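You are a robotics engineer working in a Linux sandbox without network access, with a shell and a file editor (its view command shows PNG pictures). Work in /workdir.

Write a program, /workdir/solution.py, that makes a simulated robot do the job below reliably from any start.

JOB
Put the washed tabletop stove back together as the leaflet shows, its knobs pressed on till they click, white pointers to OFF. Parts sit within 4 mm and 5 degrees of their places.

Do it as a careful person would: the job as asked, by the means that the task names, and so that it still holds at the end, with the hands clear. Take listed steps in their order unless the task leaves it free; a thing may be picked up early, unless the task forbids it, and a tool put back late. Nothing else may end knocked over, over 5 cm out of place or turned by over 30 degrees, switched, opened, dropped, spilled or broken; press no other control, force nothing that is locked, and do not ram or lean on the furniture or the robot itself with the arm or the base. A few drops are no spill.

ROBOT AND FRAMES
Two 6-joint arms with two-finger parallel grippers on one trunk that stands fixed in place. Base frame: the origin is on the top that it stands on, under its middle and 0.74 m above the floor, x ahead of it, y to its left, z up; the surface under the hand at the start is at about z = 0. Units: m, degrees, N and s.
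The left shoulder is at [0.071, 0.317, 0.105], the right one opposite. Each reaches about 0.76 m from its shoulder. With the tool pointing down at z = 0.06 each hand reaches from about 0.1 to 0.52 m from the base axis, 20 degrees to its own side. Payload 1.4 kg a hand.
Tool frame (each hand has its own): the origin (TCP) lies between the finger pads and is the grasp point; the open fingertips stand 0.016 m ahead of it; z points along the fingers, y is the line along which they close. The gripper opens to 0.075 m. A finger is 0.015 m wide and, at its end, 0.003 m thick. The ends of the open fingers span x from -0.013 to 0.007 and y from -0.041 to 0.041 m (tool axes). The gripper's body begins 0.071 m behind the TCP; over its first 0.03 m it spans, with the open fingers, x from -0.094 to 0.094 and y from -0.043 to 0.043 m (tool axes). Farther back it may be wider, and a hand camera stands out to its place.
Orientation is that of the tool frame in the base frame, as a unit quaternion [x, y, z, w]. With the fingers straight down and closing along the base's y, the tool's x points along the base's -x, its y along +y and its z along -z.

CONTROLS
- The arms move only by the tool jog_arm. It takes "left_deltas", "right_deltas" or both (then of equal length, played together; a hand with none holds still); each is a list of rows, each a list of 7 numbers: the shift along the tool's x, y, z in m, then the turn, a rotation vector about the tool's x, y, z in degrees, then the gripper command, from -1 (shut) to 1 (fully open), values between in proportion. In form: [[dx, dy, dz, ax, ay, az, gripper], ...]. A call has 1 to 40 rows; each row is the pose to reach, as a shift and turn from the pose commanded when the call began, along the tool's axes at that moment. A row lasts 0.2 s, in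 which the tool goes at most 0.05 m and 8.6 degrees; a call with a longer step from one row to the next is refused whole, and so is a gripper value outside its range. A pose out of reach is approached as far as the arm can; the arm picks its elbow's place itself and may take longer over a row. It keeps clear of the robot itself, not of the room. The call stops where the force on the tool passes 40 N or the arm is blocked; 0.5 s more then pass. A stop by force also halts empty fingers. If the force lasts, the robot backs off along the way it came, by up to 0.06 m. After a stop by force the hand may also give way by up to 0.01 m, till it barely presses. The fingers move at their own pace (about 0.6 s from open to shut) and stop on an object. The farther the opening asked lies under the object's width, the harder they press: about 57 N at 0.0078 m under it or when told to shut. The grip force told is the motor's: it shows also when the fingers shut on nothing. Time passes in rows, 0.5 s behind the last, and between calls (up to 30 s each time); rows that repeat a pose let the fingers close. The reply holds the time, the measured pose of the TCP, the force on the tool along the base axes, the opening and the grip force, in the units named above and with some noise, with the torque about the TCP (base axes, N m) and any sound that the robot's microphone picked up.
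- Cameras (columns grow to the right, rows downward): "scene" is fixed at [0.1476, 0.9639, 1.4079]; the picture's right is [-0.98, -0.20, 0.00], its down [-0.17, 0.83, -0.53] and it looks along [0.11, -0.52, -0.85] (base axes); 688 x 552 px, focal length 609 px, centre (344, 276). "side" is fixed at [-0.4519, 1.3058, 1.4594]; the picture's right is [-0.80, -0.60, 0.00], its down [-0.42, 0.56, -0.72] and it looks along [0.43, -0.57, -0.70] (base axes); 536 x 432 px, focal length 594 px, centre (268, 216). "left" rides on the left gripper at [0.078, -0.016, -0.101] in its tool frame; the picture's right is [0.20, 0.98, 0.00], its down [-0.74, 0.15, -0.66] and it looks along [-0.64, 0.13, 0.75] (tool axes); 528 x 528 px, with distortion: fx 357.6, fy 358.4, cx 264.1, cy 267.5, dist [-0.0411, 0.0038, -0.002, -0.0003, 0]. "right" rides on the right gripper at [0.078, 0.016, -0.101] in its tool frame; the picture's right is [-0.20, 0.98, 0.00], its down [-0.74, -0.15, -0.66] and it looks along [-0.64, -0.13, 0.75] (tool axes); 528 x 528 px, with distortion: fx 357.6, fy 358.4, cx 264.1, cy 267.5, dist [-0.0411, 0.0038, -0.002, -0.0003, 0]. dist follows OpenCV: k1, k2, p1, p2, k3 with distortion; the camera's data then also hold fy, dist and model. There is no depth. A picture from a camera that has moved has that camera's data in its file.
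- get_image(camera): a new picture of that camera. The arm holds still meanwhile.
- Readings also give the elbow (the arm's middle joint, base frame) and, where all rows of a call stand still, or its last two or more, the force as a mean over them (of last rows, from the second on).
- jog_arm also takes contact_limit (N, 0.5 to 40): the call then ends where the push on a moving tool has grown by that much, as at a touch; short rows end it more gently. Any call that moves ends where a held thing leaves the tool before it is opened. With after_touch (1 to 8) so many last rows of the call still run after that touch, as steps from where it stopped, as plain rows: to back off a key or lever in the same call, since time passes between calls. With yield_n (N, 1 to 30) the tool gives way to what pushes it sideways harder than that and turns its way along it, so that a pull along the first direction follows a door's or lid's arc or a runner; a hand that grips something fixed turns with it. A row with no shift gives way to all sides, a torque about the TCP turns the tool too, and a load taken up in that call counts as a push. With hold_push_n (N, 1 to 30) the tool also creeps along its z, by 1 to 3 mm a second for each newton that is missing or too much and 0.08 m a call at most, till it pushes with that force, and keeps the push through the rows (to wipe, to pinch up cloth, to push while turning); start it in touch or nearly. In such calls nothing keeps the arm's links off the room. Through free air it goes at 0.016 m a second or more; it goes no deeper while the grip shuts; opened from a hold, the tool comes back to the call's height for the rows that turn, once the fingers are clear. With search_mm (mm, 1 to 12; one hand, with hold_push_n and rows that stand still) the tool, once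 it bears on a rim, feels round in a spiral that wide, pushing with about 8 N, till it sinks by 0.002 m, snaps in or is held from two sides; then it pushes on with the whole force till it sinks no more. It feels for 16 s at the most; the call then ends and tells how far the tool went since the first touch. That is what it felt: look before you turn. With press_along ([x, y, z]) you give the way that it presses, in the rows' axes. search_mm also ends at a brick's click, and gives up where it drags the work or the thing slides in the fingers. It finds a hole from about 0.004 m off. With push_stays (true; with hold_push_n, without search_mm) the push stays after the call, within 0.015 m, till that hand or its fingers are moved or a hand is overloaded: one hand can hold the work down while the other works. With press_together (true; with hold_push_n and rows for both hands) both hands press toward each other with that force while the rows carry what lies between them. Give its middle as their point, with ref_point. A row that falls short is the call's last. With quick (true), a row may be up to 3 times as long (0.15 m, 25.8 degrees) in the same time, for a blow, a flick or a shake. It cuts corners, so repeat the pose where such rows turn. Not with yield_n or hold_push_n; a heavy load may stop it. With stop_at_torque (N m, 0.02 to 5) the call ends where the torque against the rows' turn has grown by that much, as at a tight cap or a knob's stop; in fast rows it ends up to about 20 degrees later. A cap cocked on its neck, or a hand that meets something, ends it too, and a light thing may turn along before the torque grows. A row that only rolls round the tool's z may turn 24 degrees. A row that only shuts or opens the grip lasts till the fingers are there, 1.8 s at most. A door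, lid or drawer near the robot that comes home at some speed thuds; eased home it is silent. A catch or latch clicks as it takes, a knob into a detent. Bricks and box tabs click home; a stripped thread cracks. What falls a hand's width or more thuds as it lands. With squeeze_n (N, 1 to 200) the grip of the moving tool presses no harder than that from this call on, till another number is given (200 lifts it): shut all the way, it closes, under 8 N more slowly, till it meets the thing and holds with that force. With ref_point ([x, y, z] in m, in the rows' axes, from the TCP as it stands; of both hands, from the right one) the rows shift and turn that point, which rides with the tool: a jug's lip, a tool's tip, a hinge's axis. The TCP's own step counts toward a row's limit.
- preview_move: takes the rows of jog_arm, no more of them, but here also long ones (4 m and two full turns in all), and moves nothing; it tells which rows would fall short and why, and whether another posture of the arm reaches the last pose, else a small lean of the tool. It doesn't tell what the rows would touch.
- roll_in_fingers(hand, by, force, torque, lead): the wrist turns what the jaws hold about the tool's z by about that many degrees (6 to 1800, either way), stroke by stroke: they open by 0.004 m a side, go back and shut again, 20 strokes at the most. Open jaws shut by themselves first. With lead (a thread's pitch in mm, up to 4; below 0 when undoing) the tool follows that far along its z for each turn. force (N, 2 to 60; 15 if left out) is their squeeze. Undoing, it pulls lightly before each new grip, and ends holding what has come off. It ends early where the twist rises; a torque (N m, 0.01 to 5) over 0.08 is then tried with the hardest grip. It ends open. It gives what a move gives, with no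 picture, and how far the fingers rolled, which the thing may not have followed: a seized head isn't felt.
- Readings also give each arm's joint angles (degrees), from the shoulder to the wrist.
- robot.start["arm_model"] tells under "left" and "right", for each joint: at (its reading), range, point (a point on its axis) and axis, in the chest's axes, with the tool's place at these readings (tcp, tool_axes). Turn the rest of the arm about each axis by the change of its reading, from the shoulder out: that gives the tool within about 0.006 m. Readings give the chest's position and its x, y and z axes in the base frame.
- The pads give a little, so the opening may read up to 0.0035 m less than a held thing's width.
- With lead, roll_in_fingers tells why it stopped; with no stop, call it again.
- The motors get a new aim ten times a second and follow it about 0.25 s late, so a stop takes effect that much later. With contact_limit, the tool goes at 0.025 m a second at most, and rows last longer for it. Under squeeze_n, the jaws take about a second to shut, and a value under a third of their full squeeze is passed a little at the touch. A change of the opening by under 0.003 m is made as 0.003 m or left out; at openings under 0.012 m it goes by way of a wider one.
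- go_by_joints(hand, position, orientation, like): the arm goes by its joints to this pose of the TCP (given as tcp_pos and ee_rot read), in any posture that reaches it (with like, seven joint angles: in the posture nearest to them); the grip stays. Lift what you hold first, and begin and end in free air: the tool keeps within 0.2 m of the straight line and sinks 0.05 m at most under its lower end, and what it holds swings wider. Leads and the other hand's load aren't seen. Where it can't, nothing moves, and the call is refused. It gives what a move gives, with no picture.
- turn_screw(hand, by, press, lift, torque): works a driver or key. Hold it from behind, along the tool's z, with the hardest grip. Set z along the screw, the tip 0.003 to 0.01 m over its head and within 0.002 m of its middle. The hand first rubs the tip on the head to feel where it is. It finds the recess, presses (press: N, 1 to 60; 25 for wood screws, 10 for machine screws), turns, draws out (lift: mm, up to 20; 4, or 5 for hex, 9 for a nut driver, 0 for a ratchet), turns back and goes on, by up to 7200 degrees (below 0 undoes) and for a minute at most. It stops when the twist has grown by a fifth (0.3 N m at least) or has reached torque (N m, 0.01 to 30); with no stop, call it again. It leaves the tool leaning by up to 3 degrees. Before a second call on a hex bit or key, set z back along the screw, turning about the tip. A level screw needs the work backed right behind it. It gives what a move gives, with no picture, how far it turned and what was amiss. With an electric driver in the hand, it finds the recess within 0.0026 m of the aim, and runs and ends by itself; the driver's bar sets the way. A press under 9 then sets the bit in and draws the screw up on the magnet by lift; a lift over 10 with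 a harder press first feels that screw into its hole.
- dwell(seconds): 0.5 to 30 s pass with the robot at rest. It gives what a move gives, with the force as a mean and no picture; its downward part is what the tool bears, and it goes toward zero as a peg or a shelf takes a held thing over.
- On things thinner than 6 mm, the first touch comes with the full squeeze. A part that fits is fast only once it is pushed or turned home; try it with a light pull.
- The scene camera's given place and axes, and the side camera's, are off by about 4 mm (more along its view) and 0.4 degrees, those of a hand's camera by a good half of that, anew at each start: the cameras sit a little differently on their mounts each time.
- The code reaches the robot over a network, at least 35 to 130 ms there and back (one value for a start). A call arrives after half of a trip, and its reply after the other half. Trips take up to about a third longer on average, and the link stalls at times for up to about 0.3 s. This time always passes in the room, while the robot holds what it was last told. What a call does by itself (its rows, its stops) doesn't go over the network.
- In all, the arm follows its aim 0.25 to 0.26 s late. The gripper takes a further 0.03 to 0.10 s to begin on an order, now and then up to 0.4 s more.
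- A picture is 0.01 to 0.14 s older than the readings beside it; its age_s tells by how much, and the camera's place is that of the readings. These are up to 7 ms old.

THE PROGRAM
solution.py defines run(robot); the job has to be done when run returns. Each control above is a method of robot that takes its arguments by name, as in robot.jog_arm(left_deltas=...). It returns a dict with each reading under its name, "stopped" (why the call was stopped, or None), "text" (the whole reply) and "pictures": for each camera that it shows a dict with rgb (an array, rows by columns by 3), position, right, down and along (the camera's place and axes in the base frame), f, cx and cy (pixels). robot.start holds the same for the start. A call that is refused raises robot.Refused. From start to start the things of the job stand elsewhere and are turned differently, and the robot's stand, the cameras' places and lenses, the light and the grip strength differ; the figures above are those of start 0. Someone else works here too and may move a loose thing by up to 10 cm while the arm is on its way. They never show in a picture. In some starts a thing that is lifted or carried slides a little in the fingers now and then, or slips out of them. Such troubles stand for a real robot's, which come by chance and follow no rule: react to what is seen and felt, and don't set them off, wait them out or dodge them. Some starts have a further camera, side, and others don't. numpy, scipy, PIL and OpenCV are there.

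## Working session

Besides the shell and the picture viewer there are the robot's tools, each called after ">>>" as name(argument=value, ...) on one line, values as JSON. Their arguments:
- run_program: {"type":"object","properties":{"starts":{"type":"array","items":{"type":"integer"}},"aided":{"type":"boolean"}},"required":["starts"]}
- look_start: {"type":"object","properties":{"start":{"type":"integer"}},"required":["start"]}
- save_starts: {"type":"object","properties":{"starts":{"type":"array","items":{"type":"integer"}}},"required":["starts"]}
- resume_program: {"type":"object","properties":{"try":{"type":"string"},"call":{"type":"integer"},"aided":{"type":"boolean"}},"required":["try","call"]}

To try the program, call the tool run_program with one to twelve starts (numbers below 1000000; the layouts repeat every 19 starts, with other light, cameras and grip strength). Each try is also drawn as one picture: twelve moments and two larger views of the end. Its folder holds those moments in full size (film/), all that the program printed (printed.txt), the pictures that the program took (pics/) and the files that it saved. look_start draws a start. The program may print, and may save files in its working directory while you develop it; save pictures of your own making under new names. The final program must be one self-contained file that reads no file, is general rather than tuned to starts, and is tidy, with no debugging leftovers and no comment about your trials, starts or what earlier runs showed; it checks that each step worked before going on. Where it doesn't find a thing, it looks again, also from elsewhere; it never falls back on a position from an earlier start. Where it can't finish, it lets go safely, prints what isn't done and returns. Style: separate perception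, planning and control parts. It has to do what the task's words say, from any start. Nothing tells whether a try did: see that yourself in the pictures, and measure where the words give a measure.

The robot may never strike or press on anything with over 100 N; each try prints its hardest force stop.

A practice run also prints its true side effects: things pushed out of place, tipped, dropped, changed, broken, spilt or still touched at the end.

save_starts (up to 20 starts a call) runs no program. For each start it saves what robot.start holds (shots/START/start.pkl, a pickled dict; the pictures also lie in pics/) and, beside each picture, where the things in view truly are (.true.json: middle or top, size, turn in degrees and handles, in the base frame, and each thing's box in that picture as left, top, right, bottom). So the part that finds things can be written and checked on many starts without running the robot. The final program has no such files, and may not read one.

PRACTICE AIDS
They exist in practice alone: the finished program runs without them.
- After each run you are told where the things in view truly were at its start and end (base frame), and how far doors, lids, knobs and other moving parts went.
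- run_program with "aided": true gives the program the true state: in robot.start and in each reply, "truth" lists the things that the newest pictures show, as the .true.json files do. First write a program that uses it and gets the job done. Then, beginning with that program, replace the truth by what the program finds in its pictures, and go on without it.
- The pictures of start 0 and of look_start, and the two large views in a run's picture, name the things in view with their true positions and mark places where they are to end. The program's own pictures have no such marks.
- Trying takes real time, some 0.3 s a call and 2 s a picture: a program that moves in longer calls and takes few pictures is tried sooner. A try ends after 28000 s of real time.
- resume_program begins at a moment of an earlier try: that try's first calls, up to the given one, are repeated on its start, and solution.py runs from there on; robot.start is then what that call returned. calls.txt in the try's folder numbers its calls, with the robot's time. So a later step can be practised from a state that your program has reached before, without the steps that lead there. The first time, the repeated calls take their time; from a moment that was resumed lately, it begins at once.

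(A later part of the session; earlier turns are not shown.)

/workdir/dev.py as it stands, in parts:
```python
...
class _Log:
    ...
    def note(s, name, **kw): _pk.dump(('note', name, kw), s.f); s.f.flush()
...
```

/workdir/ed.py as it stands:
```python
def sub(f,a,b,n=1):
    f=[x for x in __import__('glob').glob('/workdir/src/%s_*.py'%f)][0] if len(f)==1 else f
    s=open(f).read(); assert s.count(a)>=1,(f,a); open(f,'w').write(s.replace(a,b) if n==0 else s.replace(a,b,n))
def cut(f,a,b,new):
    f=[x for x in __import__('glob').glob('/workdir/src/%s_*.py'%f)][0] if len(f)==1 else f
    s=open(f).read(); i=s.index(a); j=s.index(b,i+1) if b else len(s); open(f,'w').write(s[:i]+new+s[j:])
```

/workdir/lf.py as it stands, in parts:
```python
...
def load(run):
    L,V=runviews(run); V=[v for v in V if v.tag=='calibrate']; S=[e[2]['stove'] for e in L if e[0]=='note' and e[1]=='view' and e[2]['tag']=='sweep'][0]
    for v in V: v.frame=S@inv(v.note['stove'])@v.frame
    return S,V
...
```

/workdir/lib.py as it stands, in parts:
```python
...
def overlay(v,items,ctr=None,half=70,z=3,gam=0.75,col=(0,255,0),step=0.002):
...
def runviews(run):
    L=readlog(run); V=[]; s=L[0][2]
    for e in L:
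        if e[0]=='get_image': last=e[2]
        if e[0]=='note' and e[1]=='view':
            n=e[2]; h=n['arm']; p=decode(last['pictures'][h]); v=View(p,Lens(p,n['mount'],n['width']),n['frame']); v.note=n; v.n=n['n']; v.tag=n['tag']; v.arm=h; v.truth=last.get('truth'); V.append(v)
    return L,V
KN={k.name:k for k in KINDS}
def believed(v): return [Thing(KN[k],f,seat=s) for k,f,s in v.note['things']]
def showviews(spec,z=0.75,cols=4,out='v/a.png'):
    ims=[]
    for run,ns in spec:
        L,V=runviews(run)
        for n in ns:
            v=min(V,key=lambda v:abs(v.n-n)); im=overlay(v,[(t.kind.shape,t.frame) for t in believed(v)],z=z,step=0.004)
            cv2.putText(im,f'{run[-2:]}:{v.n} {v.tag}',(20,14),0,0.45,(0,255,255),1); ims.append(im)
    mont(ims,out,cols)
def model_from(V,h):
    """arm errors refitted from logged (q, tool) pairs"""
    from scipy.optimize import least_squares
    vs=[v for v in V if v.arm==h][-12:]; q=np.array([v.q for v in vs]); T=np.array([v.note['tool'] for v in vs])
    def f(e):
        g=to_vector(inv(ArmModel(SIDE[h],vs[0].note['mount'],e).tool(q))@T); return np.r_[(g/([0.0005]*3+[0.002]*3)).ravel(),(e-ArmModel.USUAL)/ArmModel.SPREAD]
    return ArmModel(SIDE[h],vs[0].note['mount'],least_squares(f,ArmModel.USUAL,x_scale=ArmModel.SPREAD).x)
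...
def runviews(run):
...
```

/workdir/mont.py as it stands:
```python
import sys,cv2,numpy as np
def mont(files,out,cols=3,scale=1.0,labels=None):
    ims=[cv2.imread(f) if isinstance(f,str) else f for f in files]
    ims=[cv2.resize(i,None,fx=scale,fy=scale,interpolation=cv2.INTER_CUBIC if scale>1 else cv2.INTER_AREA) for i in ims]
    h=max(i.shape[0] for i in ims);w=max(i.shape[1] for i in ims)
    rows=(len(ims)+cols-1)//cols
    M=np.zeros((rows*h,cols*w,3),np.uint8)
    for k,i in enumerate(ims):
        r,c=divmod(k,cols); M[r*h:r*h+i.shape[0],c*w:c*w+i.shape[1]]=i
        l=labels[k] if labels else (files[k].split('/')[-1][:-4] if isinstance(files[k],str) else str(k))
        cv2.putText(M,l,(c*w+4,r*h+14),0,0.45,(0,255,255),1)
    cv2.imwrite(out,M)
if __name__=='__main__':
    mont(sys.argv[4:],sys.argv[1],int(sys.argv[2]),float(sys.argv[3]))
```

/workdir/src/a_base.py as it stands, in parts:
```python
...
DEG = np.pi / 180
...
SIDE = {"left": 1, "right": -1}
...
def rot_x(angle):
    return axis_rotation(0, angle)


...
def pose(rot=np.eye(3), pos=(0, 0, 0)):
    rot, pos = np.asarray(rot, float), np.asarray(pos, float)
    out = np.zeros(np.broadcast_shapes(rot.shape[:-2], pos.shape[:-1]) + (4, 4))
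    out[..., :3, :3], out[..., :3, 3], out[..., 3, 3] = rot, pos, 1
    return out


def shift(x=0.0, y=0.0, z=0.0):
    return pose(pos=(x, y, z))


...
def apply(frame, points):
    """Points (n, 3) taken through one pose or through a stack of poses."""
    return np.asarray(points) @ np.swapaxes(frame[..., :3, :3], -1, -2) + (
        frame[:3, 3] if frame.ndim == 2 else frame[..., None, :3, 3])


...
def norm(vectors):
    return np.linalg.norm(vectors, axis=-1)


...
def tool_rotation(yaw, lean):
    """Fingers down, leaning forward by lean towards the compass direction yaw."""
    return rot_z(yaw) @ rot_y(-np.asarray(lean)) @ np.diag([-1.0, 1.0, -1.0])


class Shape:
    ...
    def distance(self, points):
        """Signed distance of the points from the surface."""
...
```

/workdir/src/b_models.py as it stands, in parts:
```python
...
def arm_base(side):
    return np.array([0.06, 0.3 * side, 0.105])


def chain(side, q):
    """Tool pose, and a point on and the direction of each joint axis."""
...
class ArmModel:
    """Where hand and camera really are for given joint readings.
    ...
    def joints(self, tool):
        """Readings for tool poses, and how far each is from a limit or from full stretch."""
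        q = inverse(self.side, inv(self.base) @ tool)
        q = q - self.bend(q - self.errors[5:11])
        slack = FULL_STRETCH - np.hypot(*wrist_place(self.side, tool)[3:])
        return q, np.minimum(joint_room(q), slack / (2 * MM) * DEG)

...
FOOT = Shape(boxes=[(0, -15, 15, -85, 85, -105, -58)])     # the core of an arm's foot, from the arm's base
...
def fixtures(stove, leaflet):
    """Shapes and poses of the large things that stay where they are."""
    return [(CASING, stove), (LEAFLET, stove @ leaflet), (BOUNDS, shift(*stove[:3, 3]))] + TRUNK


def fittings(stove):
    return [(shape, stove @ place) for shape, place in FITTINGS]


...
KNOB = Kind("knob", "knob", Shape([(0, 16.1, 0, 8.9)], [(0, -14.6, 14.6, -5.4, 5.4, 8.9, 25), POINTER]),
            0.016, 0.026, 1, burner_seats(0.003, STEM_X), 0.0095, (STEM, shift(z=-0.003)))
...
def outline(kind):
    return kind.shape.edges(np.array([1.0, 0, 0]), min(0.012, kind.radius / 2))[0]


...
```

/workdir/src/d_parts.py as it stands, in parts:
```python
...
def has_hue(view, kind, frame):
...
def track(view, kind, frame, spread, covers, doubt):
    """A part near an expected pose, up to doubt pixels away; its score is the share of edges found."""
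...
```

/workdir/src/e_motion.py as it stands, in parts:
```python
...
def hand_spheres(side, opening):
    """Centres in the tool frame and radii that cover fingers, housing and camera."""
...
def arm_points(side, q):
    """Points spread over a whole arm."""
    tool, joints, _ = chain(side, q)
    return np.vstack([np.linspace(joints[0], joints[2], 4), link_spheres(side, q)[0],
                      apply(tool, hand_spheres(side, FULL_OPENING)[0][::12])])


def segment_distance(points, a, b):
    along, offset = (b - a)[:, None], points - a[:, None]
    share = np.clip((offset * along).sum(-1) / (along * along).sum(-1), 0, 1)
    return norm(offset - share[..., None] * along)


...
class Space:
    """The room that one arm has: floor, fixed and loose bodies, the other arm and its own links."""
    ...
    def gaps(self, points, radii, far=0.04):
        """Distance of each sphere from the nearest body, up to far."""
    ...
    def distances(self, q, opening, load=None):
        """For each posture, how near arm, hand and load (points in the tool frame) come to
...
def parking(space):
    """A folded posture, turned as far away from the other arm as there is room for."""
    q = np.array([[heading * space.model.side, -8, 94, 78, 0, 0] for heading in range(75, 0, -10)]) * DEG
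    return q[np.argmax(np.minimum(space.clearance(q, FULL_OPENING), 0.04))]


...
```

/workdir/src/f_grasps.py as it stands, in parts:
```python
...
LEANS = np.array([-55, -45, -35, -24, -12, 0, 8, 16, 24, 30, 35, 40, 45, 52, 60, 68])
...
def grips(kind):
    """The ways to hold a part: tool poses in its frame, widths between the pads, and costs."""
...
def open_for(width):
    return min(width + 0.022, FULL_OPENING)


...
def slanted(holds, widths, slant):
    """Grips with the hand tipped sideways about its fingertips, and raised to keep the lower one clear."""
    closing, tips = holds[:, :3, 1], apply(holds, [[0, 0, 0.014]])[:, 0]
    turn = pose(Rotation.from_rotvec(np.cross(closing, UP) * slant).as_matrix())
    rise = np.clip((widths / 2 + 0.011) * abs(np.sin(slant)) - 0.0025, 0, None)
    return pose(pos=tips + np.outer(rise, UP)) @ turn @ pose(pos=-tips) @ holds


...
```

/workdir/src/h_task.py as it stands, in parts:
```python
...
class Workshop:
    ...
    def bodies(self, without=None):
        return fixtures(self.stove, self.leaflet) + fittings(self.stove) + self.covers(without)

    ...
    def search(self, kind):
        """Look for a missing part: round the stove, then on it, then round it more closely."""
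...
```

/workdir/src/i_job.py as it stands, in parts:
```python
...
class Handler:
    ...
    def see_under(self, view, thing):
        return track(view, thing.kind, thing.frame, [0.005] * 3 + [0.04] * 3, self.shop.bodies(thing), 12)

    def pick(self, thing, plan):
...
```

```bash
cd /workdir; cut -c1-150 runs/024_start166/dev.txt | tail -n 60 | head -70; cut -c1-150 runs/024_start185/dev.txt | head -60
```

```text
131    under 0.8 [ 0.3 -0.1  0.3 -0.6 -0.2 -0.9]
131  > knob 1 left final cost 2.4 lean 0
135    reach [-0.3  2.  -0.7]
137    width 0.0288
139    hold 0.73 [ 0.3 -1.6 -0.4 -0.3  0.2 -0.6]
142    hold 0.74 [-0.5 -0.1 -0.3  0.4  0.3 -0.4]
142    seat [-0.4 -0.9  0.1] [-0.5 -1.1  0.1]
151    down [-0.1 -1.   0.3 -0.  -0.1  0. ]
151    down [-0.1 -1.   0.3 -0.  -0.1  0. ]
152    press None snap
156    rests 0.74 [ 0.3 -0.6  0.2 -0.2  0.1 -0.8]
159    nudge inf None
159 Setback: the knob can't be gripped
163    nudge inf [ 0. 55.  0.]
169    nudged [-6.3 -6.5  5. ]
219 Setback: no knob can be found
226 Setback: no knob can be found
234 Setback: no knob can be found
234 Setback: no knob could be put on
234    inspect
236    rests 0.8 [ 0.2  0.2 -0.5 -0.4 -0.9  0.8]
236    rests 0.81 [ 0.1  1.  -0.3  0.  -1.2 -0.3]
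244 Setback: no knob can be found
252 Setback: no knob can be found
260 Setback: no knob can be found
268 Setback: no knob can be found
276 Setback: no knob can be found
276 Setback: no knob could be put on
276    inspect
278    rests 0.81 [ 0.2  0.3 -0.4 -0.5 -0.9  0.5]
278    rests 0.82 [ 0.2  1.4 -0.2  0.9 -1.2 -0.7]
286 Setback: no knob can be found
294 Setback: no knob can be found
302 Setback: no knob can be found
310 Setback: no knob can be found
318 Setback: no knob can be found
318 Setback: no knob could be put on
318    inspect
320    rests 0.82 [ 0.   0.2 -0.2 -0.8 -0.7 -0. ]
320    rests 0.79 [ 0.3  1.3  0.   1.1 -1.9 -0.3]
328 Setback: no knob can be found
339 Setback: no knob can be found
346 Setback: no knob can be found
354 Setback: no knob can be found
362 Setback: no knob can be found
362 Setback: no knob could be put on
362    inspect
364    rests 0.8 [ 0.4  2.4 -0.  -0.6 -0.8 -0.3]
364    rests 0.79 [ 0.4  2.5  0.8  0.9 -1.7 -0.3]
372 Setback: no knob can be found
380 Setback: no knob can be found
388 Setback: no knob can be found
396 Setback: no knob can be found
404 Setback: no knob can be found
404 Setback: no knob could be put on
404    inspect
406    rests 0.81 [ 0.5  2.5 -0.1 -0.7 -0.7 -0.2]
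406    rests 0.78 [ 0.3  2.5  0.8  1.  -1.1 -0. ]
407 Not put on: drip bowl, drip bowl, drip bowl, large flame ring, small flame ring, medium flame ring, large flame cover, small flame cover, medium f
407 cpu 805 clock 1779.1
 66  lacking [] 17
 70    under 0.8 [ 0.7  0.2  0.2  0.5 -0.2 -1.6]
 70  > knob 2 left final cost 3.1 lean 16
 76    reach [ 0.2  0.4 -0.2]
 78    width 0.029
 80    hold 0.75 [ 1.  -0.1  0.3  0.5  0.2 -0.7]
 83    hold 0.76 [-0.8 -0.4 -0.3  0.8  0.3 -0.3]
 83    seat [-0.6 -0.1 -0.3] [-0.7 -0.1 -0.4]
 92    down [ 0.3 -0.9  1.7 -0.1 -0.3  0.1]
 92    down [ 0.3 -0.9  1.7 -0.1 -0.3  0.1]
 93    press None snap
 94   STOP 94 stopped in row 1 (left hand): the force on the tool passed its limit at 40 N (the readings are from after the stop); the commanded pose 
 97    rests 0.77 [ 2.4  0.5  0.1  0.2  0.1 -1.1]
102    under 0.18 [-0.3 -0.1  0.2 -0.7  0.  -0.4]
102 Setback: the knob isn't under the hand
108    under 0.83 [-0.5  0.4  0.1  0.2  1.   0.2]
108  > knob 1 left final cost 0.9 lean 0
112    reach [ 0.2  0.2 -0.9]
114    width 0.0109
116    hold 0.86 [-0.9 -0.5  0.4 -0.  -0.3 -0.1]
119    hold 0.9 [-0.4  0.2  0.3  0.3  0.1  0.2]
119    seat [-0.4 -1.1  0.7] [-0.6 -1.2  0.6]
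122    down [-0.2 -0.4  2.   0.4 -0.2 -0. ]
122    down [-0.2 -0.4  2.   0.4 -0.2 -0. ]
123    press None snap
127    rests 0.86 [ 1.5  0.5  0.2 -0.1 -0.5 -0.8]
131    nudge inf None
131 Setback: the knob can't be gripped
135    nudge inf None
135 Setback: the knob can't be gripped
139    nudge inf None
139 Setback: the knob can't be gripped
143    nudge inf None
143 Setback: the knob can't be gripped
147    nudge inf None
147 Setback: the knob can't be gripped
147 Setback: no knob could be put on
147    inspect
150    rests 0.81 [ 0.6  0.5 -0.8 -0.4 -1.  -0.5]
150    rests 0.78 [ 0.4  1.3 -0.2  0.7 -0.8  0.7]
155    nudge inf None
155 Setback: the knob can't be gripped
159    nudge inf None
159 Setback: the knob can't be gripped
163    nudge inf None
163 Setback: the knob can't be gripped
167    nudge inf None
167 Setback: the knob can't be gripped
171    nudge inf None
171 Setback: the knob can't be gripped
171 Setback: no knob could be put on
171    inspect
174    rests 0.81 [ 0.6  0.5 -0.8 -0.4 -0.9 -0.2]
174    rests 0.76 [ 0.7  1.5 -0.3  0.8 -1.9  0. ]
179    nudge inf None
179 Setback: the knob can't be gripped
183    nudge inf None
183 Setback: the knob can't be gripped
187    nudge inf None
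187 Setback: the knob can't be gripped
```

```bash
cd /workdir; cat > e1.py <<'E'
from ed import *
sub('i','''        return track(view, thing.kind, thing.frame, [0.005] * 3 + [0.04] * 3, self.shop.bodies(thing), 12)
''','''        seen = track(view, thing.kind, thing.frame, [0.005] * 3 + [0.04] * 3, self.shop.bodies(thing), 12)
        seen.score -= 0.15 * (not has_hue(view, thing.kind, seen.frame))
        return seen
''')
E
python3 e1.py; cat > t.py <<'E'
from lib import *
L,V=runviews('024_start166'); ims=[]
for v in [v for v in V if 157<=v.n<=200][:12]:
    im=overlay(v,[(t.kind.shape,t.frame) for t in believed(v) if t.kind is KNOB],z=0.75,step=0.004); cv2.putText(im,f'{v.n} {v.tag}',(20,14),0,0.45,(0,255,255),1); ims.append(im)
    print(v.n,v.eye,[(t['centre'],t['tilt']) for t in v.truth or [] if 'knob' in t['name'] and t['centre'][2]<0.05])
mont(ims,'v/a.png',4)
E
export OMP_NUM_THREADS=1; time python3 t.py
```

```text
159 [0.09 0.34 0.23] [([0.129, 0.351, 0.019], 29)]
161 [0.11 0.34 0.23] [([0.129, 0.351, 0.019], 29)]
163 [0.12 0.33 0.23] [([0.129, 0.351, 0.019], 29)]
173 [0.05 0.36 0.18] [([0.122, 0.385, 0.016], 83)]
175 [0.14 0.29 0.21] [([0.122, 0.385, 0.016], 83)]
177 [0.29 0.46 0.24] [([0.122, 0.385, 0.016], 83)]
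179 [0.22 0.24 0.24] [([0.122, 0.385, 0.016], 83)]
181 [0.11 0.46 0.23] [([0.122, 0.385, 0.016], 83)]
183 [0.07 0.44 0.22] [([0.122, 0.385, 0.016], 83)]
185 [0.25 0.5  0.24] [([0.122, 0.385, 0.016], 83)]
187 [0.38 0.32 0.24] [([0.122, 0.385, 0.016], 83)]
190 [ 0.2  -0.2   0.21] [([0.122, 0.385, 0.016], 83)]
real	0m2.006s
user	0m1.674s
sys	0m0.261s
```

View /workdir/v/a.png

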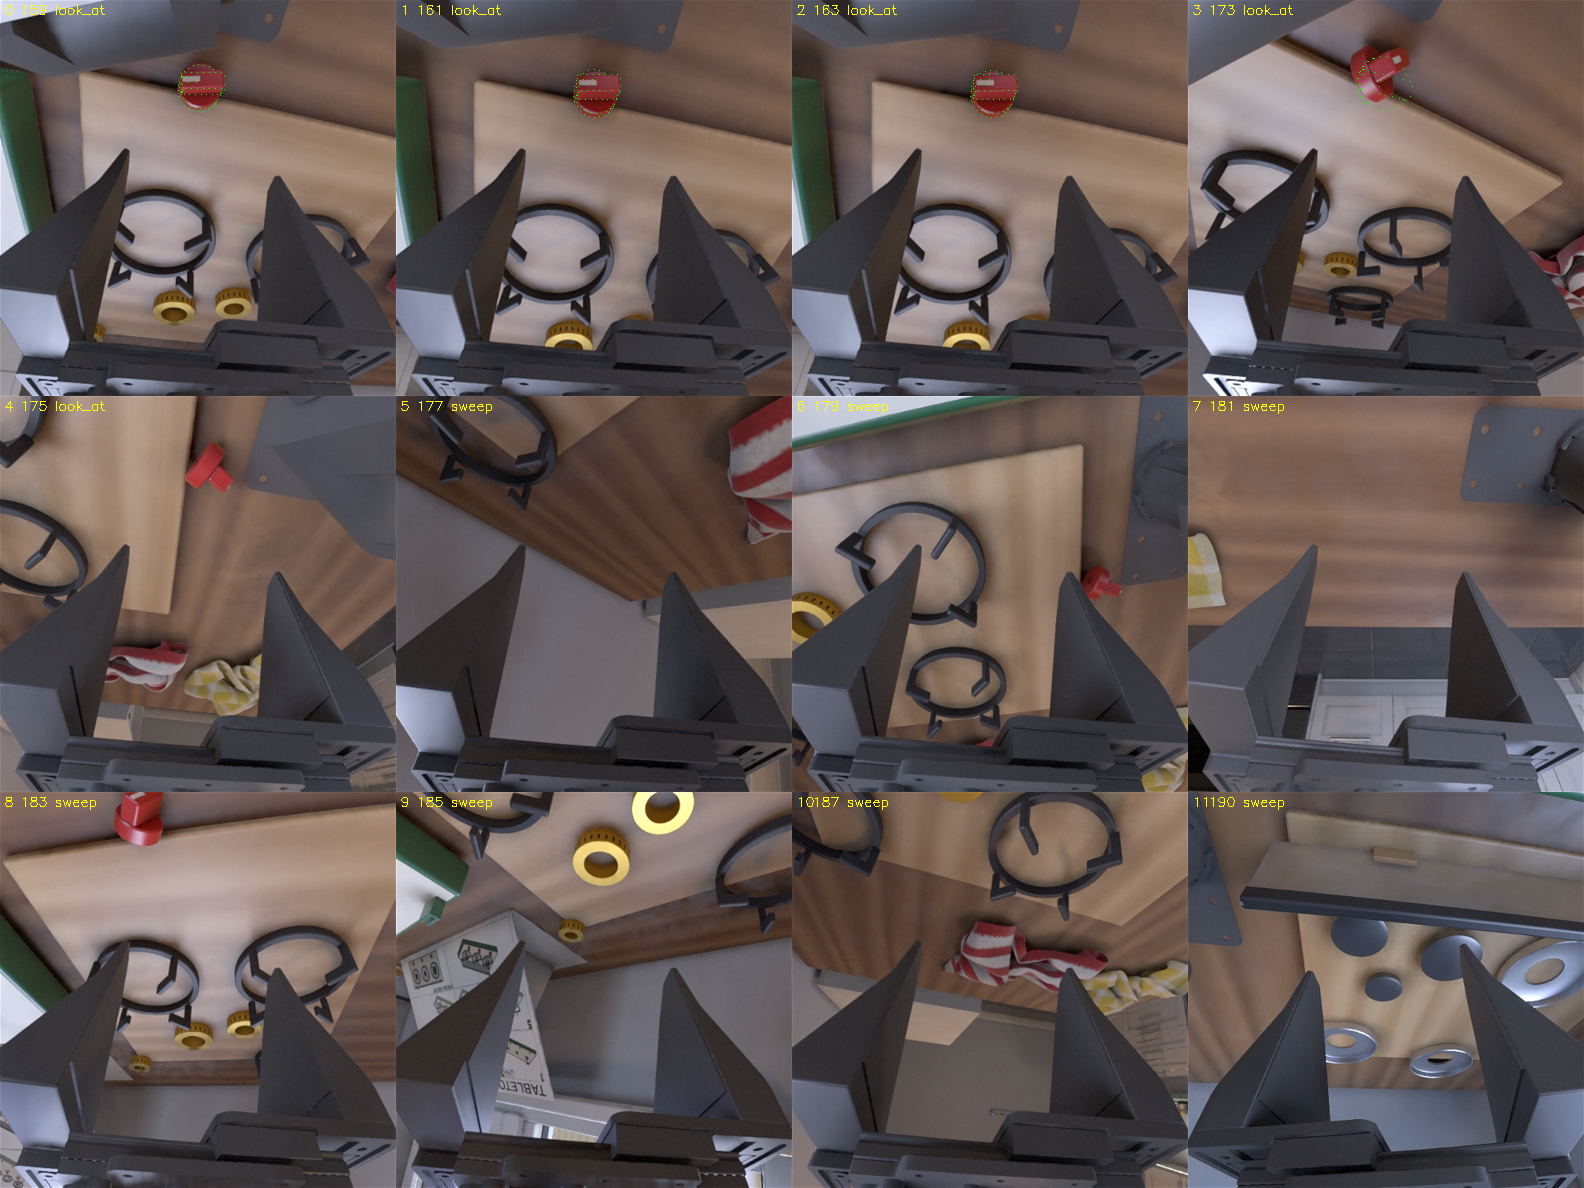

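```bash
cd /workdir; cat > t.py <<'E'
from lib import *
L,V=runviews('024_start166'); v=[v for v in V if v.n==163][0]; S=v.note['stove']
th=believed(v); k=[t for t in th if t.kind is KNOB and t.frame[2,3]<0.03][0]; print(k.frame)
M={h:model_from(V,h) for h in SIDE}; LF=pickle.load(open('leaflets.pkl','rb'))[14]
B=fixtures(S,LF)+fittings(S)+[(t.kind.shape,t.frame) for t in th if t is not k]
pickle.dump((S,k.frame,{h:(M[h].errors,M[h].nominal_mount) for h in SIDE},[(t.kind.name,t.frame) for t in th if t is not k]),open('k14.pkl','wb'))
c=apply(k.frame,[0,0,0.017])
yaw,lean,roll=(g.ravel()*DEG for g in np.meshgrid(np.arange(0,360,10),np.arange(-50,71,5),np.arange(-40,41,5)))
R=tool_rotation(yaw,lean)@rot_x(roll); T=pose(R,c-0.011*R[...,2])
for h in SIDE:
  o='left' if h=='right' else 'right'
  sp=Space(M[h],B,arm_points(SIDE[o],parking(Space(M[o],B,np.array([[0,0,5.]]),0.05))),0.05)
  for hov in (0.04,0.02):
    q,room=M[h].joints(T); q2,room2=M[h].joints(shift(z=hov)@T); ok=np.minimum(room,room2)>1*DEG
    print(h,hov,ok.sum())
    if not ok.any(): continue
    g=np.minimum(sp.distances(q[ok],0.04)[0],sp.distances(q2[ok],0.04)[0]); idx=np.nonzero(ok)[0][g>0.001]; g=g[g>0.001]
    cl=R[idx][:,:,1]@k.frame[:3,:3]; ax=R[idx][:,:,2]@k.frame[:3,:3]
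    print(' free',len(idx))
    for name,a in (('flat',1),('ends',0)):
        for j in np.argsort(-abs(cl[:,a]))[:6]:
            i=idx[j]; print('  ',name,'off %.0f'%(np.arccos(abs(cl[j,a]))/DEG),'cl',cl[j],'ax',ax[j],'ylr',yaw[i]/DEG,lean[i]/DEG,roll[i]/DEG,'gap %.1f room %.1f'%(g[j]*1e3,min(room[i],room2[i])/DEG),(q[i]/DEG).round())
E
export OMP_NUM_THREADS=1; time python3 t.py
```

```text
[[ 0.17  0.87 -0.46  0.14]
 [-0.98  0.19 -0.    0.35]
 [ 0.09  0.45  0.89  0.01]
 [ 0.    0.    0.    1.  ]]
left 0.04 5670
 free 49
   flat off 62 cl [-0.86 -0.46 -0.21] ax [ 0.47 -0.57 -0.67] ylr 20.0 -20.0 29.999999999999996 gap 2.1 room 5.8 [ 53.   4. 137.  72.  14.  38.]
   flat off 64 cl [-0.51  0.44 -0.74] ax [ 0.11 -0.82 -0.56] ylr 310.0 -5.0 29.999999999999996 gap 1.4 room 2.3 [ 19.  -5. 140.  75.   6.  76.]
   flat off 64 cl [-0.82 -0.44 -0.38] ax [ 0.58 -0.59 -0.57] ylr 10.0 -20.0 40.0 gap 5.2 room 2.9 [ 53.  12. 134.  75.  16.  48.]
   flat off 64 cl [-0.87 -0.43 -0.24] ax [ 0.46 -0.52 -0.72] ylr 20.0 -14.999999999999998 29.999999999999996 gap 1.5 room 6.4 [ 55.  -1. 139.  71.  15.  41.]
   flat off 67 cl [-0.82 -0.4  -0.42] ax [ 0.58 -0.54 -0.61] ylr 10.0 -14.999999999999998 40.0 gap 6.8 room 3.2 [ 55.   9. 135.  75.  17.  52.]
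   flat off 67 cl [-0.86 -0.39 -0.33] ax [ 0.5  -0.62 -0.6 ] ylr 10.0 -20.0 35.0 gap 5.7 room 4.1 [ 50.   8. 135.  74.  14.  45.]
   ends off 13 cl [-0.97 -0.08 -0.21] ax [ 0.19 -0.8  -0.57] ylr 0.0 -25.0 20.0 gap 2.5 room 6.1 [ 31.   3. 136.  71.   4.  34.]
   ends off 14 cl [-0.97 -0.06 -0.24] ax [ 0.2  -0.75 -0.63] ylr 0.0 -20.0 20.0 gap 4.4 room 6.8 [ 33.  -1. 138.  71.   6.  37.]
   ends off 15 cl [-0.97 -0.04 -0.26] ax [ 0.21 -0.69 -0.69] ylr 0.0 -14.999999999999998 20.0 gap 1.8 room 7.4 [ 35.  -6. 140.  70.   7.  41.]
   ends off 15 cl [-0.97 -0.17 -0.2 ] ax [ 0.26 -0.58 -0.77] ylr 10.0 -10.0 20.0 gap 1.8 room 8.4 [ 43. -11. 142.  69.  10.  40.]
   ends off 15 cl [-0.96 -0.19 -0.18] ax [ 0.26 -0.64 -0.72] ylr 10.0 -14.999999999999998 20.0 gap 3.8 room 7.9 [ 41.  -7. 140.  69.   9.  37.]
   ends off 15 cl [-0.96 -0.21 -0.16] ax [ 0.26 -0.7  -0.66] ylr 10.0 -20.0 20.0 gap 2.2 room 7.2 [ 39.  -2. 138.  70.   7.  34.]
left 0.02 7075
 free 94
   flat off 61 cl [-0.19  0.48 -0.85] ax [ 0.32 -0.79 -0.52] ylr 300.0 14.999999999999998 35.0 gap 1.3 room 2.0 [ 31.  -3. 138.  81.  11. 105.]
   flat off 61 cl [-0.28  0.48 -0.83] ax [ 0.46 -0.69 -0.56] ylr 310.0 20.0 35.0 gap 1.1 room 1.5 [ 41.  -3. 138.  81.  15. 108.]
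   flat off 62 cl [-0.23  0.47 -0.85] ax [ 0.26 -0.82 -0.52] ylr 300.0 10.0 35.0 gap 1.5 room 3.2 [ 26.  -3. 139.  79.  10.  99.]
   flat off 62 cl [-0.86 -0.46 -0.21] ax [ 0.47 -0.57 -0.67] ylr 20.0 -20.0 29.999999999999996 gap 2.1 room 11.0 [ 53.   4. 137.  72.  14.  38.]
   flat off 63 cl [-0.47  0.46 -0.75] ax [ 0.17 -0.79 -0.59] ylr 310.0 0.0 29.999999999999996 gap 1.4 room 6.9 [ 23.  -7. 140.  76.   8.  81.]
   flat off 63 cl [-0.33  0.46 -0.83] ax [ 0.4  -0.73 -0.56] ylr 310.0 14.999999999999998 35.0 gap 1.5 room 2.7 [ 36.  -3. 138.  80.  14. 102.]
   ends off 11 cl [-0.98  0.02 -0.19] ax [ 0.13 -0.69 -0.71] ylr 0.0 -14.999999999999998 14.999999999999998 gap 1.1 room 13.6 [ 31.  -9. 141.  69.   5.  36.]
   ends off 13 cl [-0.97 -0.08 -0.21] ax [ 0.19 -0.8  -0.57] ylr 0.0 -25.0 20.0 gap 2.5 room 11.2 [ 31.   3. 136.  71.   4.  34.]
   ends off 14 cl [-0.97 -0.06 -0.24] ax [ 0.2  -0.75 -0.63] ylr 0.0 -20.0 20.0 gap 4.4 room 12.0 [ 33.  -1. 138.  71.   6.  37.]
   ends off 15 cl [-0.97 -0.04 -0.26] ax [ 0.21 -0.69 -0.69] ylr 0.0 -14.999999999999998 20.0 gap 3.2 room 12.6 [ 35.  -6. 140.  70.   7.  41.]
   ends off 15 cl [-0.97 -0.17 -0.2 ] ax [ 0.26 -0.58 -0.77] ylr 10.0 -10.0 20.0 gap 1.8 room 13.6 [ 43. -11. 142.  69.  10.  40.]
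   ends off 15 cl [-0.96 -0.19 -0.18] ax [ 0.26 -0.64 -0.72] ylr 10.0 -14.999999999999998 20.0 gap 3.8 room 13.1 [ 41.  -7. 140.  69.   9.  37.]
right 0.04 1133
 free 0
right 0.02 1236
 free 0
real	0m11.364s
user	0m10.083s
sys	0m1.249s
```

```bash
cd /workdir; cat > k14.py <<'E'
from lib import *
S,KF,E,T_=pickle.load(open('k14.pkl','rb')); M={h:ArmModel(SIDE[h],E[h][1],E[h][0]) for h in SIDE}; LF=pickle.load(open('leaflets.pkl','rb'))[14]
B=fixtures(S,LF)+fittings(S)+[(KN[n].shape,f) for n,f in T_]
def space(h):
    o='left' if h=='right' else 'right'
    return Space(M[h],B,arm_points(SIDE[o],parking(Space(M[o],B,np.array([[0,0,5.]]),0.05))),0.05)
E
cat > t.py <<'E'
from k14 import *
sp=space('left'); holds,widths,own=grips(KNOB); floor=apply(KF,outline(KNOB))[:,2].min(); print(floor,KF[2,3])
for sl in (0,-1,1,-1.7,1.7,-2.4,2.4):
    T=KF@slanted(holds,widths,sl*18*DEG); q,room=M['left'].joints(T); q2,room2=M['left'].joints(shift(z=0.04)@T)
    for i in np.nonzero(np.minimum(room,room2)>0)[0]:
        g,low=sp.distances(np.vstack([q[i],q2[i]]),open_for(widths[i]))
        if g.min()>-0.003: print(sl,'hold',i//len(LEANS),LEANS[i%len(LEANS)],'w',widths[i],'own',own[i],'room %.1f %.1f'%(room[i]/DEG,room2[i]/DEG),'gap',g*1e3,'low %.1f'%(low[0]*1e3),(q[i]/DEG).round())
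E
export OMP_NUM_THREADS=1; time python3 t.py
```

```text
0.003099048932528676 0.010405996886168868
-1 hold 9 -55 w 0.032 own 2.0 room 15.8 5.4 gap [2.64 0.62] low 4.0 [ 37.   7. 136.  72.   8.  41.]
-1 hold 9 -45 w 0.032 own 2.0 room 17.7 7.0 gap [ 3.37 -0.86] low 3.7 [ 43.  -2. 139.  70.  11.  45.]
-1 hold 10 -55 w 0.032 own 2.0 room 14.0 3.8 gap [-2.31 -1.42] low -5.7 [ 52.  13. 135.  74.  14.  43.]
-1.7 hold 10 -55 w 0.032 own 2.0 room 10.0 0.1 gap [-0.17 -1.07] low -2.8 [ 55.  17. 133.  78.  17.  57.]
-1.7 hold 10 -45 w 0.032 own 2.0 room 11.7 1.3 gap [-1.56  0.49] low 1.6 [ 62.  11. 136.  76.  20.  60.]
real	0m1.730s
user	0m1.690s
sys	0m0.036s
```

```bash
cd /workdir; cat > t.py <<'E'
from k14 import *
sp=space('left'); holds,widths,own=grips(KNOB); m=M['left']
def parts(q,op):
    tool, joints, _ = chain(1, q); c,r=hand_spheres(1,round(op,3)); P=apply(tool,c); cam=c[:,0]>0.03
    ua=segment_distance(P, joints[:, 1], joints[:, 2]) - np.where(cam, 0.037, 0.047)-r; ft=FOOT.distance(P - arm_base(1)) - 0.026-r
    g=sp.gaps(apply(m.tool(q),c),r)
    return 'arm',ua.min(1).round(4)*1e3,'foot',ft.min(1).round(4)*1e3,'bodies',g.min(1).round(4)*1e3,c[ua[0].argmin()]*1e3,c[ft[0].argmin()]*1e3
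for sl in (-0.5,-0.75,-1,-1.3):
    T=KF@slanted(holds,widths,sl*18*DEG); q,room=m.joints(T); q2,room2=m.joints(shift(z=0.04)@T)
    for i in np.nonzero(np.minimum(room,room2)>0)[0]:
        if i//len(LEANS) in (2,3) and LEANS[i%len(LEANS)]<-30: print(sl,i//len(LEANS),LEANS[i%len(LEANS)],'room %.1f %.1f'%(room[i]/DEG,room2[i]/DEG),*parts(np.vstack([q[i],q2[i]]),0.051),(q[i]/DEG).round())
E
export OMP_NUM_THREADS=1; time python3 t.py; grep -h "robot's body\|own body\|the robot itself" -r runs/0{19,20,24}*/dev.txt | cut -c1-200 | head
```

```text
-0.5 2 -55 room 16.7 6.1 arm [ 3.9 -1.4] foot [7.5 9.9] bodies [ 0.9 17.2] [ 87. -30. -90.] [  6.  -27.5  16. ] [ 26.   1. 138.  71.   1.  30.]
-0.5 2 -45 room 18.7 8.0 arm [-0.5 -4.2] foot [ 8.9 11.2] bodies [10.9 22.9] [  6.  -49.5 -55. ] [  6.  -27.5  16. ] [ 31.  -9. 141.  69.   3.  34.]
-0.5 2 -35 room 17.2 9.1 arm [-10.7  -8.6] foot [10.  12.2] bodies [17.3 23.4] [  6.  -49.5 -55. ] [  6.  -27.5  16. ] [ 36. -20. 144.  68.   7.  38.]
-0.75 2 -55 room 15.6 5.1 arm [ 5.5 -3.8] foot [ 5.7 10. ] bodies [-1.3 17. ] [  6.  -44.5 -40. ] [  6.  -27.5  16. ] [ 28.   2. 137.  72.   2.  35.]
-0.75 2 -45 room 17.4 6.7 arm [-2.4 -5.4] foot [ 7.  11.2] bodies [ 9.5 21.3] [  6.  -49.5 -55. ] [  6.  -27.5  16. ] [ 33.  -8. 140.  71.   5.  39.]
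-0.75 2 -35 room 18.0 7.7 arm [-12.5  -9.7] foot [ 8.  12.2] bodies [17.4 21.8] [  6.  -49.5 -55. ] [  6.  -27.5  16. ] [ 39. -18. 143.  70.   9.  44.]
-1 2 -55 room 14.4 3.9 arm [ 3.3 -6. ] foot [ 3.9 10.1] bodies [-3.5 17.6] [  6.  -44.5 -40. ] [  6.  -27.5  16. ] [ 29.   2. 137.  74.   4.  40.]
-1 2 -45 room 16.0 5.4 arm [-3.5 -6.7] foot [ 5.1 11.3] bodies [ 8.3 19.7] [  6.  -49.5 -55. ] [  6.  -27.5  16. ] [ 35.  -7. 140.  72.   7.  45.]
-1 2 -35 room 16.7 6.1 arm [-13.2 -10.3] foot [ 6.  12.1] bodies [17.6 20.2] [  6.  -49.5 -55. ] [  6.  -27.5  16. ] [ 42. -15. 142.  71.  11.  50.]
-1.3 2 -55 room 12.9 2.5 arm [ 1.6 -8.7] foot [ 1.7 10.3] bodies [-6.1 16.2] [  6.  -44.5 -40. ] [  6.  -27.5  16. ] [ 31.   3. 136.  75.   5.  46.]
-1.3 2 -45 room 14.2 3.7 arm [-4.7 -8.3] foot [ 2.9 11.3] bodies [ 7.1 18. ] [  6.  -44.5 -40. ] [  6.  -27.5  16. ] [ 37.  -5. 139.  74.   9.  51.]
-1.3 2 -35 room 14.7 4.2 arm [-12.6 -10.3] foot [ 3.6 12.1] bodies [17.8 18.4] [  6.  -49.5 -55. ] [  6.  -27.5  16. ] [ 45. -12. 141.  73.  13.  57.]
real	0m0.538s
user	0m0.509s
sys	0m0.028s
```

```bash
cd /workdir; ls runs | cut -c1-3 | uniq -c | tr '\n' ' '; echo; grep -h -c "" /dev/null; for r in runs/01[4-9]* runs/02[04]*; do n=$(grep -c " > " $r/dev.txt 2>/dev/null); s=$(grep -i "slipped\|made out in the hand\|isn't under\|isn't where" $r/dev.txt 2>/dev/null| sed 's/Setback: the//' | head -5 | tr '\n' ';'); echo "$r $n $s" | cut -c6-220; done
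```

```text
      1 002       1 003       3 004       1 005       2 006       1 007       1 008       9 009       2 010       2 011       2 012       4 013       4 014       2 015      12 016       8 017       8 018       8 019      12 020       1 021       1 022       1 023       9 024 
0
014_start28 27  88  drip bowl can't be made out in the hand; 90  drip bowl can't be made out in the hand; 91  drip bowl can't be made out in the hand;107  drip bowl can't be made out in the hand;109  drip bowl can't
014_start45 9  80  drip bowl can't be made out in the hand; 82  drip bowl can't be made out in the hand; 83  drip bowl can't be made out in the hand;102  drip bowl can't be made out in the hand;105  drip bowl can't 
014_start46 7  89  drip bowl can't be made out in the hand; 91  drip bowl can't be made out in the hand; 92  drip bowl can't be made out in the hand;163  drip bowl can't be made out in the hand;165  drip bowl can't 
014_start57 9  83  drip bowl can't be made out in the hand; 85  drip bowl can't be made out in the hand; 86  drip bowl can't be made out in the hand;103  drip bowl can't be made out in the hand;106  drip bowl can't 
015_start28 18 
015_start57 20 
016_start58 4 
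016_start60 2 135  drip bowl isn't where it was;145  drip bowl isn't where it was;239  drip bowl isn't where it was;285  drip bowl isn't where it was;
016_start61 18 358  pot support isn't where it was;
016_start62 6 
016_start63 17 240  small flame ring isn't under the hand;262  small flame ring isn't under the hand;732  wind guard isn't where it was;762  wind guard isn't under the hand;772  wind guard isn't where it was;
016_start67 19 
016_start68 20 
016_start69 16 
016_start70 3 172  drip bowl isn't where it was;176  drip bowl isn't where it was;204  drip bowl isn't where it was;214  drip bowl isn't where it was;218  drip bowl isn't where it was;
016_start71 2  73  drip bowl isn't where it was; 87  drip bowl isn't where it was;260  drip bowl isn't where it was;
016_start72 5 
016_start74 3 116  drip bowl isn't where it was;124  drip bowl isn't where it was;132  drip bowl isn't under the hand;206  drip bowl isn't where it was;214  drip bowl isn't where it was;
017_start58 1 
017_start60 0 
017_start62 1 
017_start63 1 
017_start70 2 
017_start71 1 
017_start72 1 
017_start74 2 
018_start60 2 
018_start63 1  86  wind guard can't be made out in the hand;122  wind guard isn't where it was;138  wind guard isn't where it was;
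018_start65 2 
018_start68 1 
018_start70 0 
018_start71 1 
018_start72 1 
018_start74 1 148  wind guard isn't where it was;160  wind guard isn't where it was;177  wind guard isn't where it was;
019_start60 1 
019_start63 2 
019_start65 1  97  wind guard can't be made out in the hand;105  wind guard can't be made out in the hand;113  wind guard can't be made out in the hand;121  wind guard can't be made out in the hand;129  wind guard c
019_start67 1 
019_start68 1 
019_start70 3 128  wind guard can't be made out in the hand;136  wind guard can't be made out in the hand;144  wind guard can't be made out in the hand;152  wind guard can't be made out in the hand;160  wind guard c
019_start71 1 
019_start74 2 
020_start133 20 
020_start134 7 
020_start136 23 
020_start138 17 
020_start139 18 
020_start140 18 
020_start141 20 
020_start143 19 
020_start144 18  68  drip bowl isn't where it was;404  pot support isn't under the hand;
020_start147 22 635  knob isn't under the hand;
020_start148 19 590  wind guard isn't under the hand;
020_start70 20 
024_start153 4 
024_start155 5 
024_start157 5 173  small flame ring isn't where it was;
024_start158 4 
024_start166 3 
024_start167 4 
024_start172 1 361  medium flame ring isn't where it was;693  medium flame ring isn't where it was;1179  medium flame ring isn't where it was;
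024_start176 5 
024_start185 2 102  knob isn't under the hand;
```

```bash
cd /workdir; cat > t.py <<'E'
import glob,re,numpy as np
for f in sorted(glob.glob('runs/01[56]*/dev.txt')+glob.glob('runs/02[04]*/dev.txt')):
    cur='';k=0
    for l in open(f):
        if ' > ' in l: cur=l.strip()[:60]; k=0
        m=re.search(r'hold ([\d.]+) \[(.*)\]',l)
        if m:
            v=np.array(m[2].split(),float); k+=1
            if np.linalg.norm(v[:3])>(5 if k==1 else 2.5) or np.linalg.norm(v[3:5])>(7 if k==1 else 3): print(f[5:-8],cur,'|',k,l.strip())
E
python3 t.py | cut -c1-170 | head -60; ls runs/020_start133; grep -il "slip" runs/0[12]*/*.txt | head
```

```text
016_start60 75  > drip bowl 0 right final cost 2.0 lean 0 | 2 84    hold 0.74 [ 0.4  2.5 -0.4  2.1  0.3  0.2]
016_start61 233  > large flame cover 0 right stop cost 4.8 lean 8 | 2 242    hold 0.92 [ 2.  -1.6  0.6  0.2  0.   0. ]
016_start61 368  > pot support 1 left final cost 0.3 lean 8 | 2 377    hold 0.75 [-2.1 -2.2 -4.5 -3.7  3.4 -0.1]
016_start61 394  > pot support 0 left final cost 2.0 lean 24 | 1 405    hold 0.72 [-3.4  3.2 -6.2  0.5  0.6  0.3]
016_start63 631  > wind guard 0 right final cost 6.9 lean 35 | 5 693    hold 0.6 [-0.4  9.9 -2.9  7.9  0.3 -1.4]
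016_start67 104  > drip bowl 0 left final cost 3.3 lean 9 | 1 111    hold 0.59 [ 2.4 -1.   4.3 -0.5  0.8  0.3]
016_start67 131  > drip bowl 1 right final cost 2.6 lean 16 | 2 142    hold 0.75 [-0.5  1.5 -1.5  3.1  0.1  0.2]
016_start69 400  > wind guard 0 right final cost 3.3 lean 30 | 4 443    hold 0.78 [-0.4  8.5  0.8  7.4  0.7 -0.6]
016_start74 69  > drip bowl 0 right final cost 3.2 lean 11 | 2 79    hold 0.7 [ 1.   0.6 -3.  -1.   0.8  0.2]
020_start136 157  > drip bowl 2 right stop cost 9.4 lean 51 | 1 170    hold 0.73 [-3.   8.1  3.1  0.3 -2.  10.3]
020_start136 336  > large flame ring 0 left stop cost 11.9 lean 45 | 2 347    hold 0.69 [ 1.8 -3.8  0.6 -1.7 -0.7 -0. ]
020_start138 127  > drip bowl 2 right final cost 4.0 lean 12 | 2 142    hold 0.65 [ 0.1 -1.7 -3.   0.9  0.5  0.1]
020_start141 400  > pot support 2 left final cost 0.8 lean 8 | 2 410    hold 0.66 [-1.2 -1.9 -2.4 -2.3  2.3 -0.4]
020_start141 453  > pot support 0 left stop cost 7.2 lean 44 | 2 464    hold 0.72 [-2.7 -2.2 -4.4 -3.4  3.3  0. ]
020_start148 437  > pot support 0 left stop cost 4.6 lean 32 | 2 450    hold 0.73 [-2.2  2.4 -4.9  3.5  3.3 -0. ]
024_start155 165  > large flame ring 0 left stop cost 11.4 lean 44 | 1 177    hold 0.81 [-0.6 -1.1  0.3 -2.7  7.1  0. ]
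024_start176 220  > large flame ring 0 left final cost 0.8 lean 16 | 3 244    hold 0.94 [-0.1  0.3 -0.7  3.   9.4  0. ]
calls.txt
dev.txt
film
film.png
log.pk
pics
printed.txt
solution.py
```

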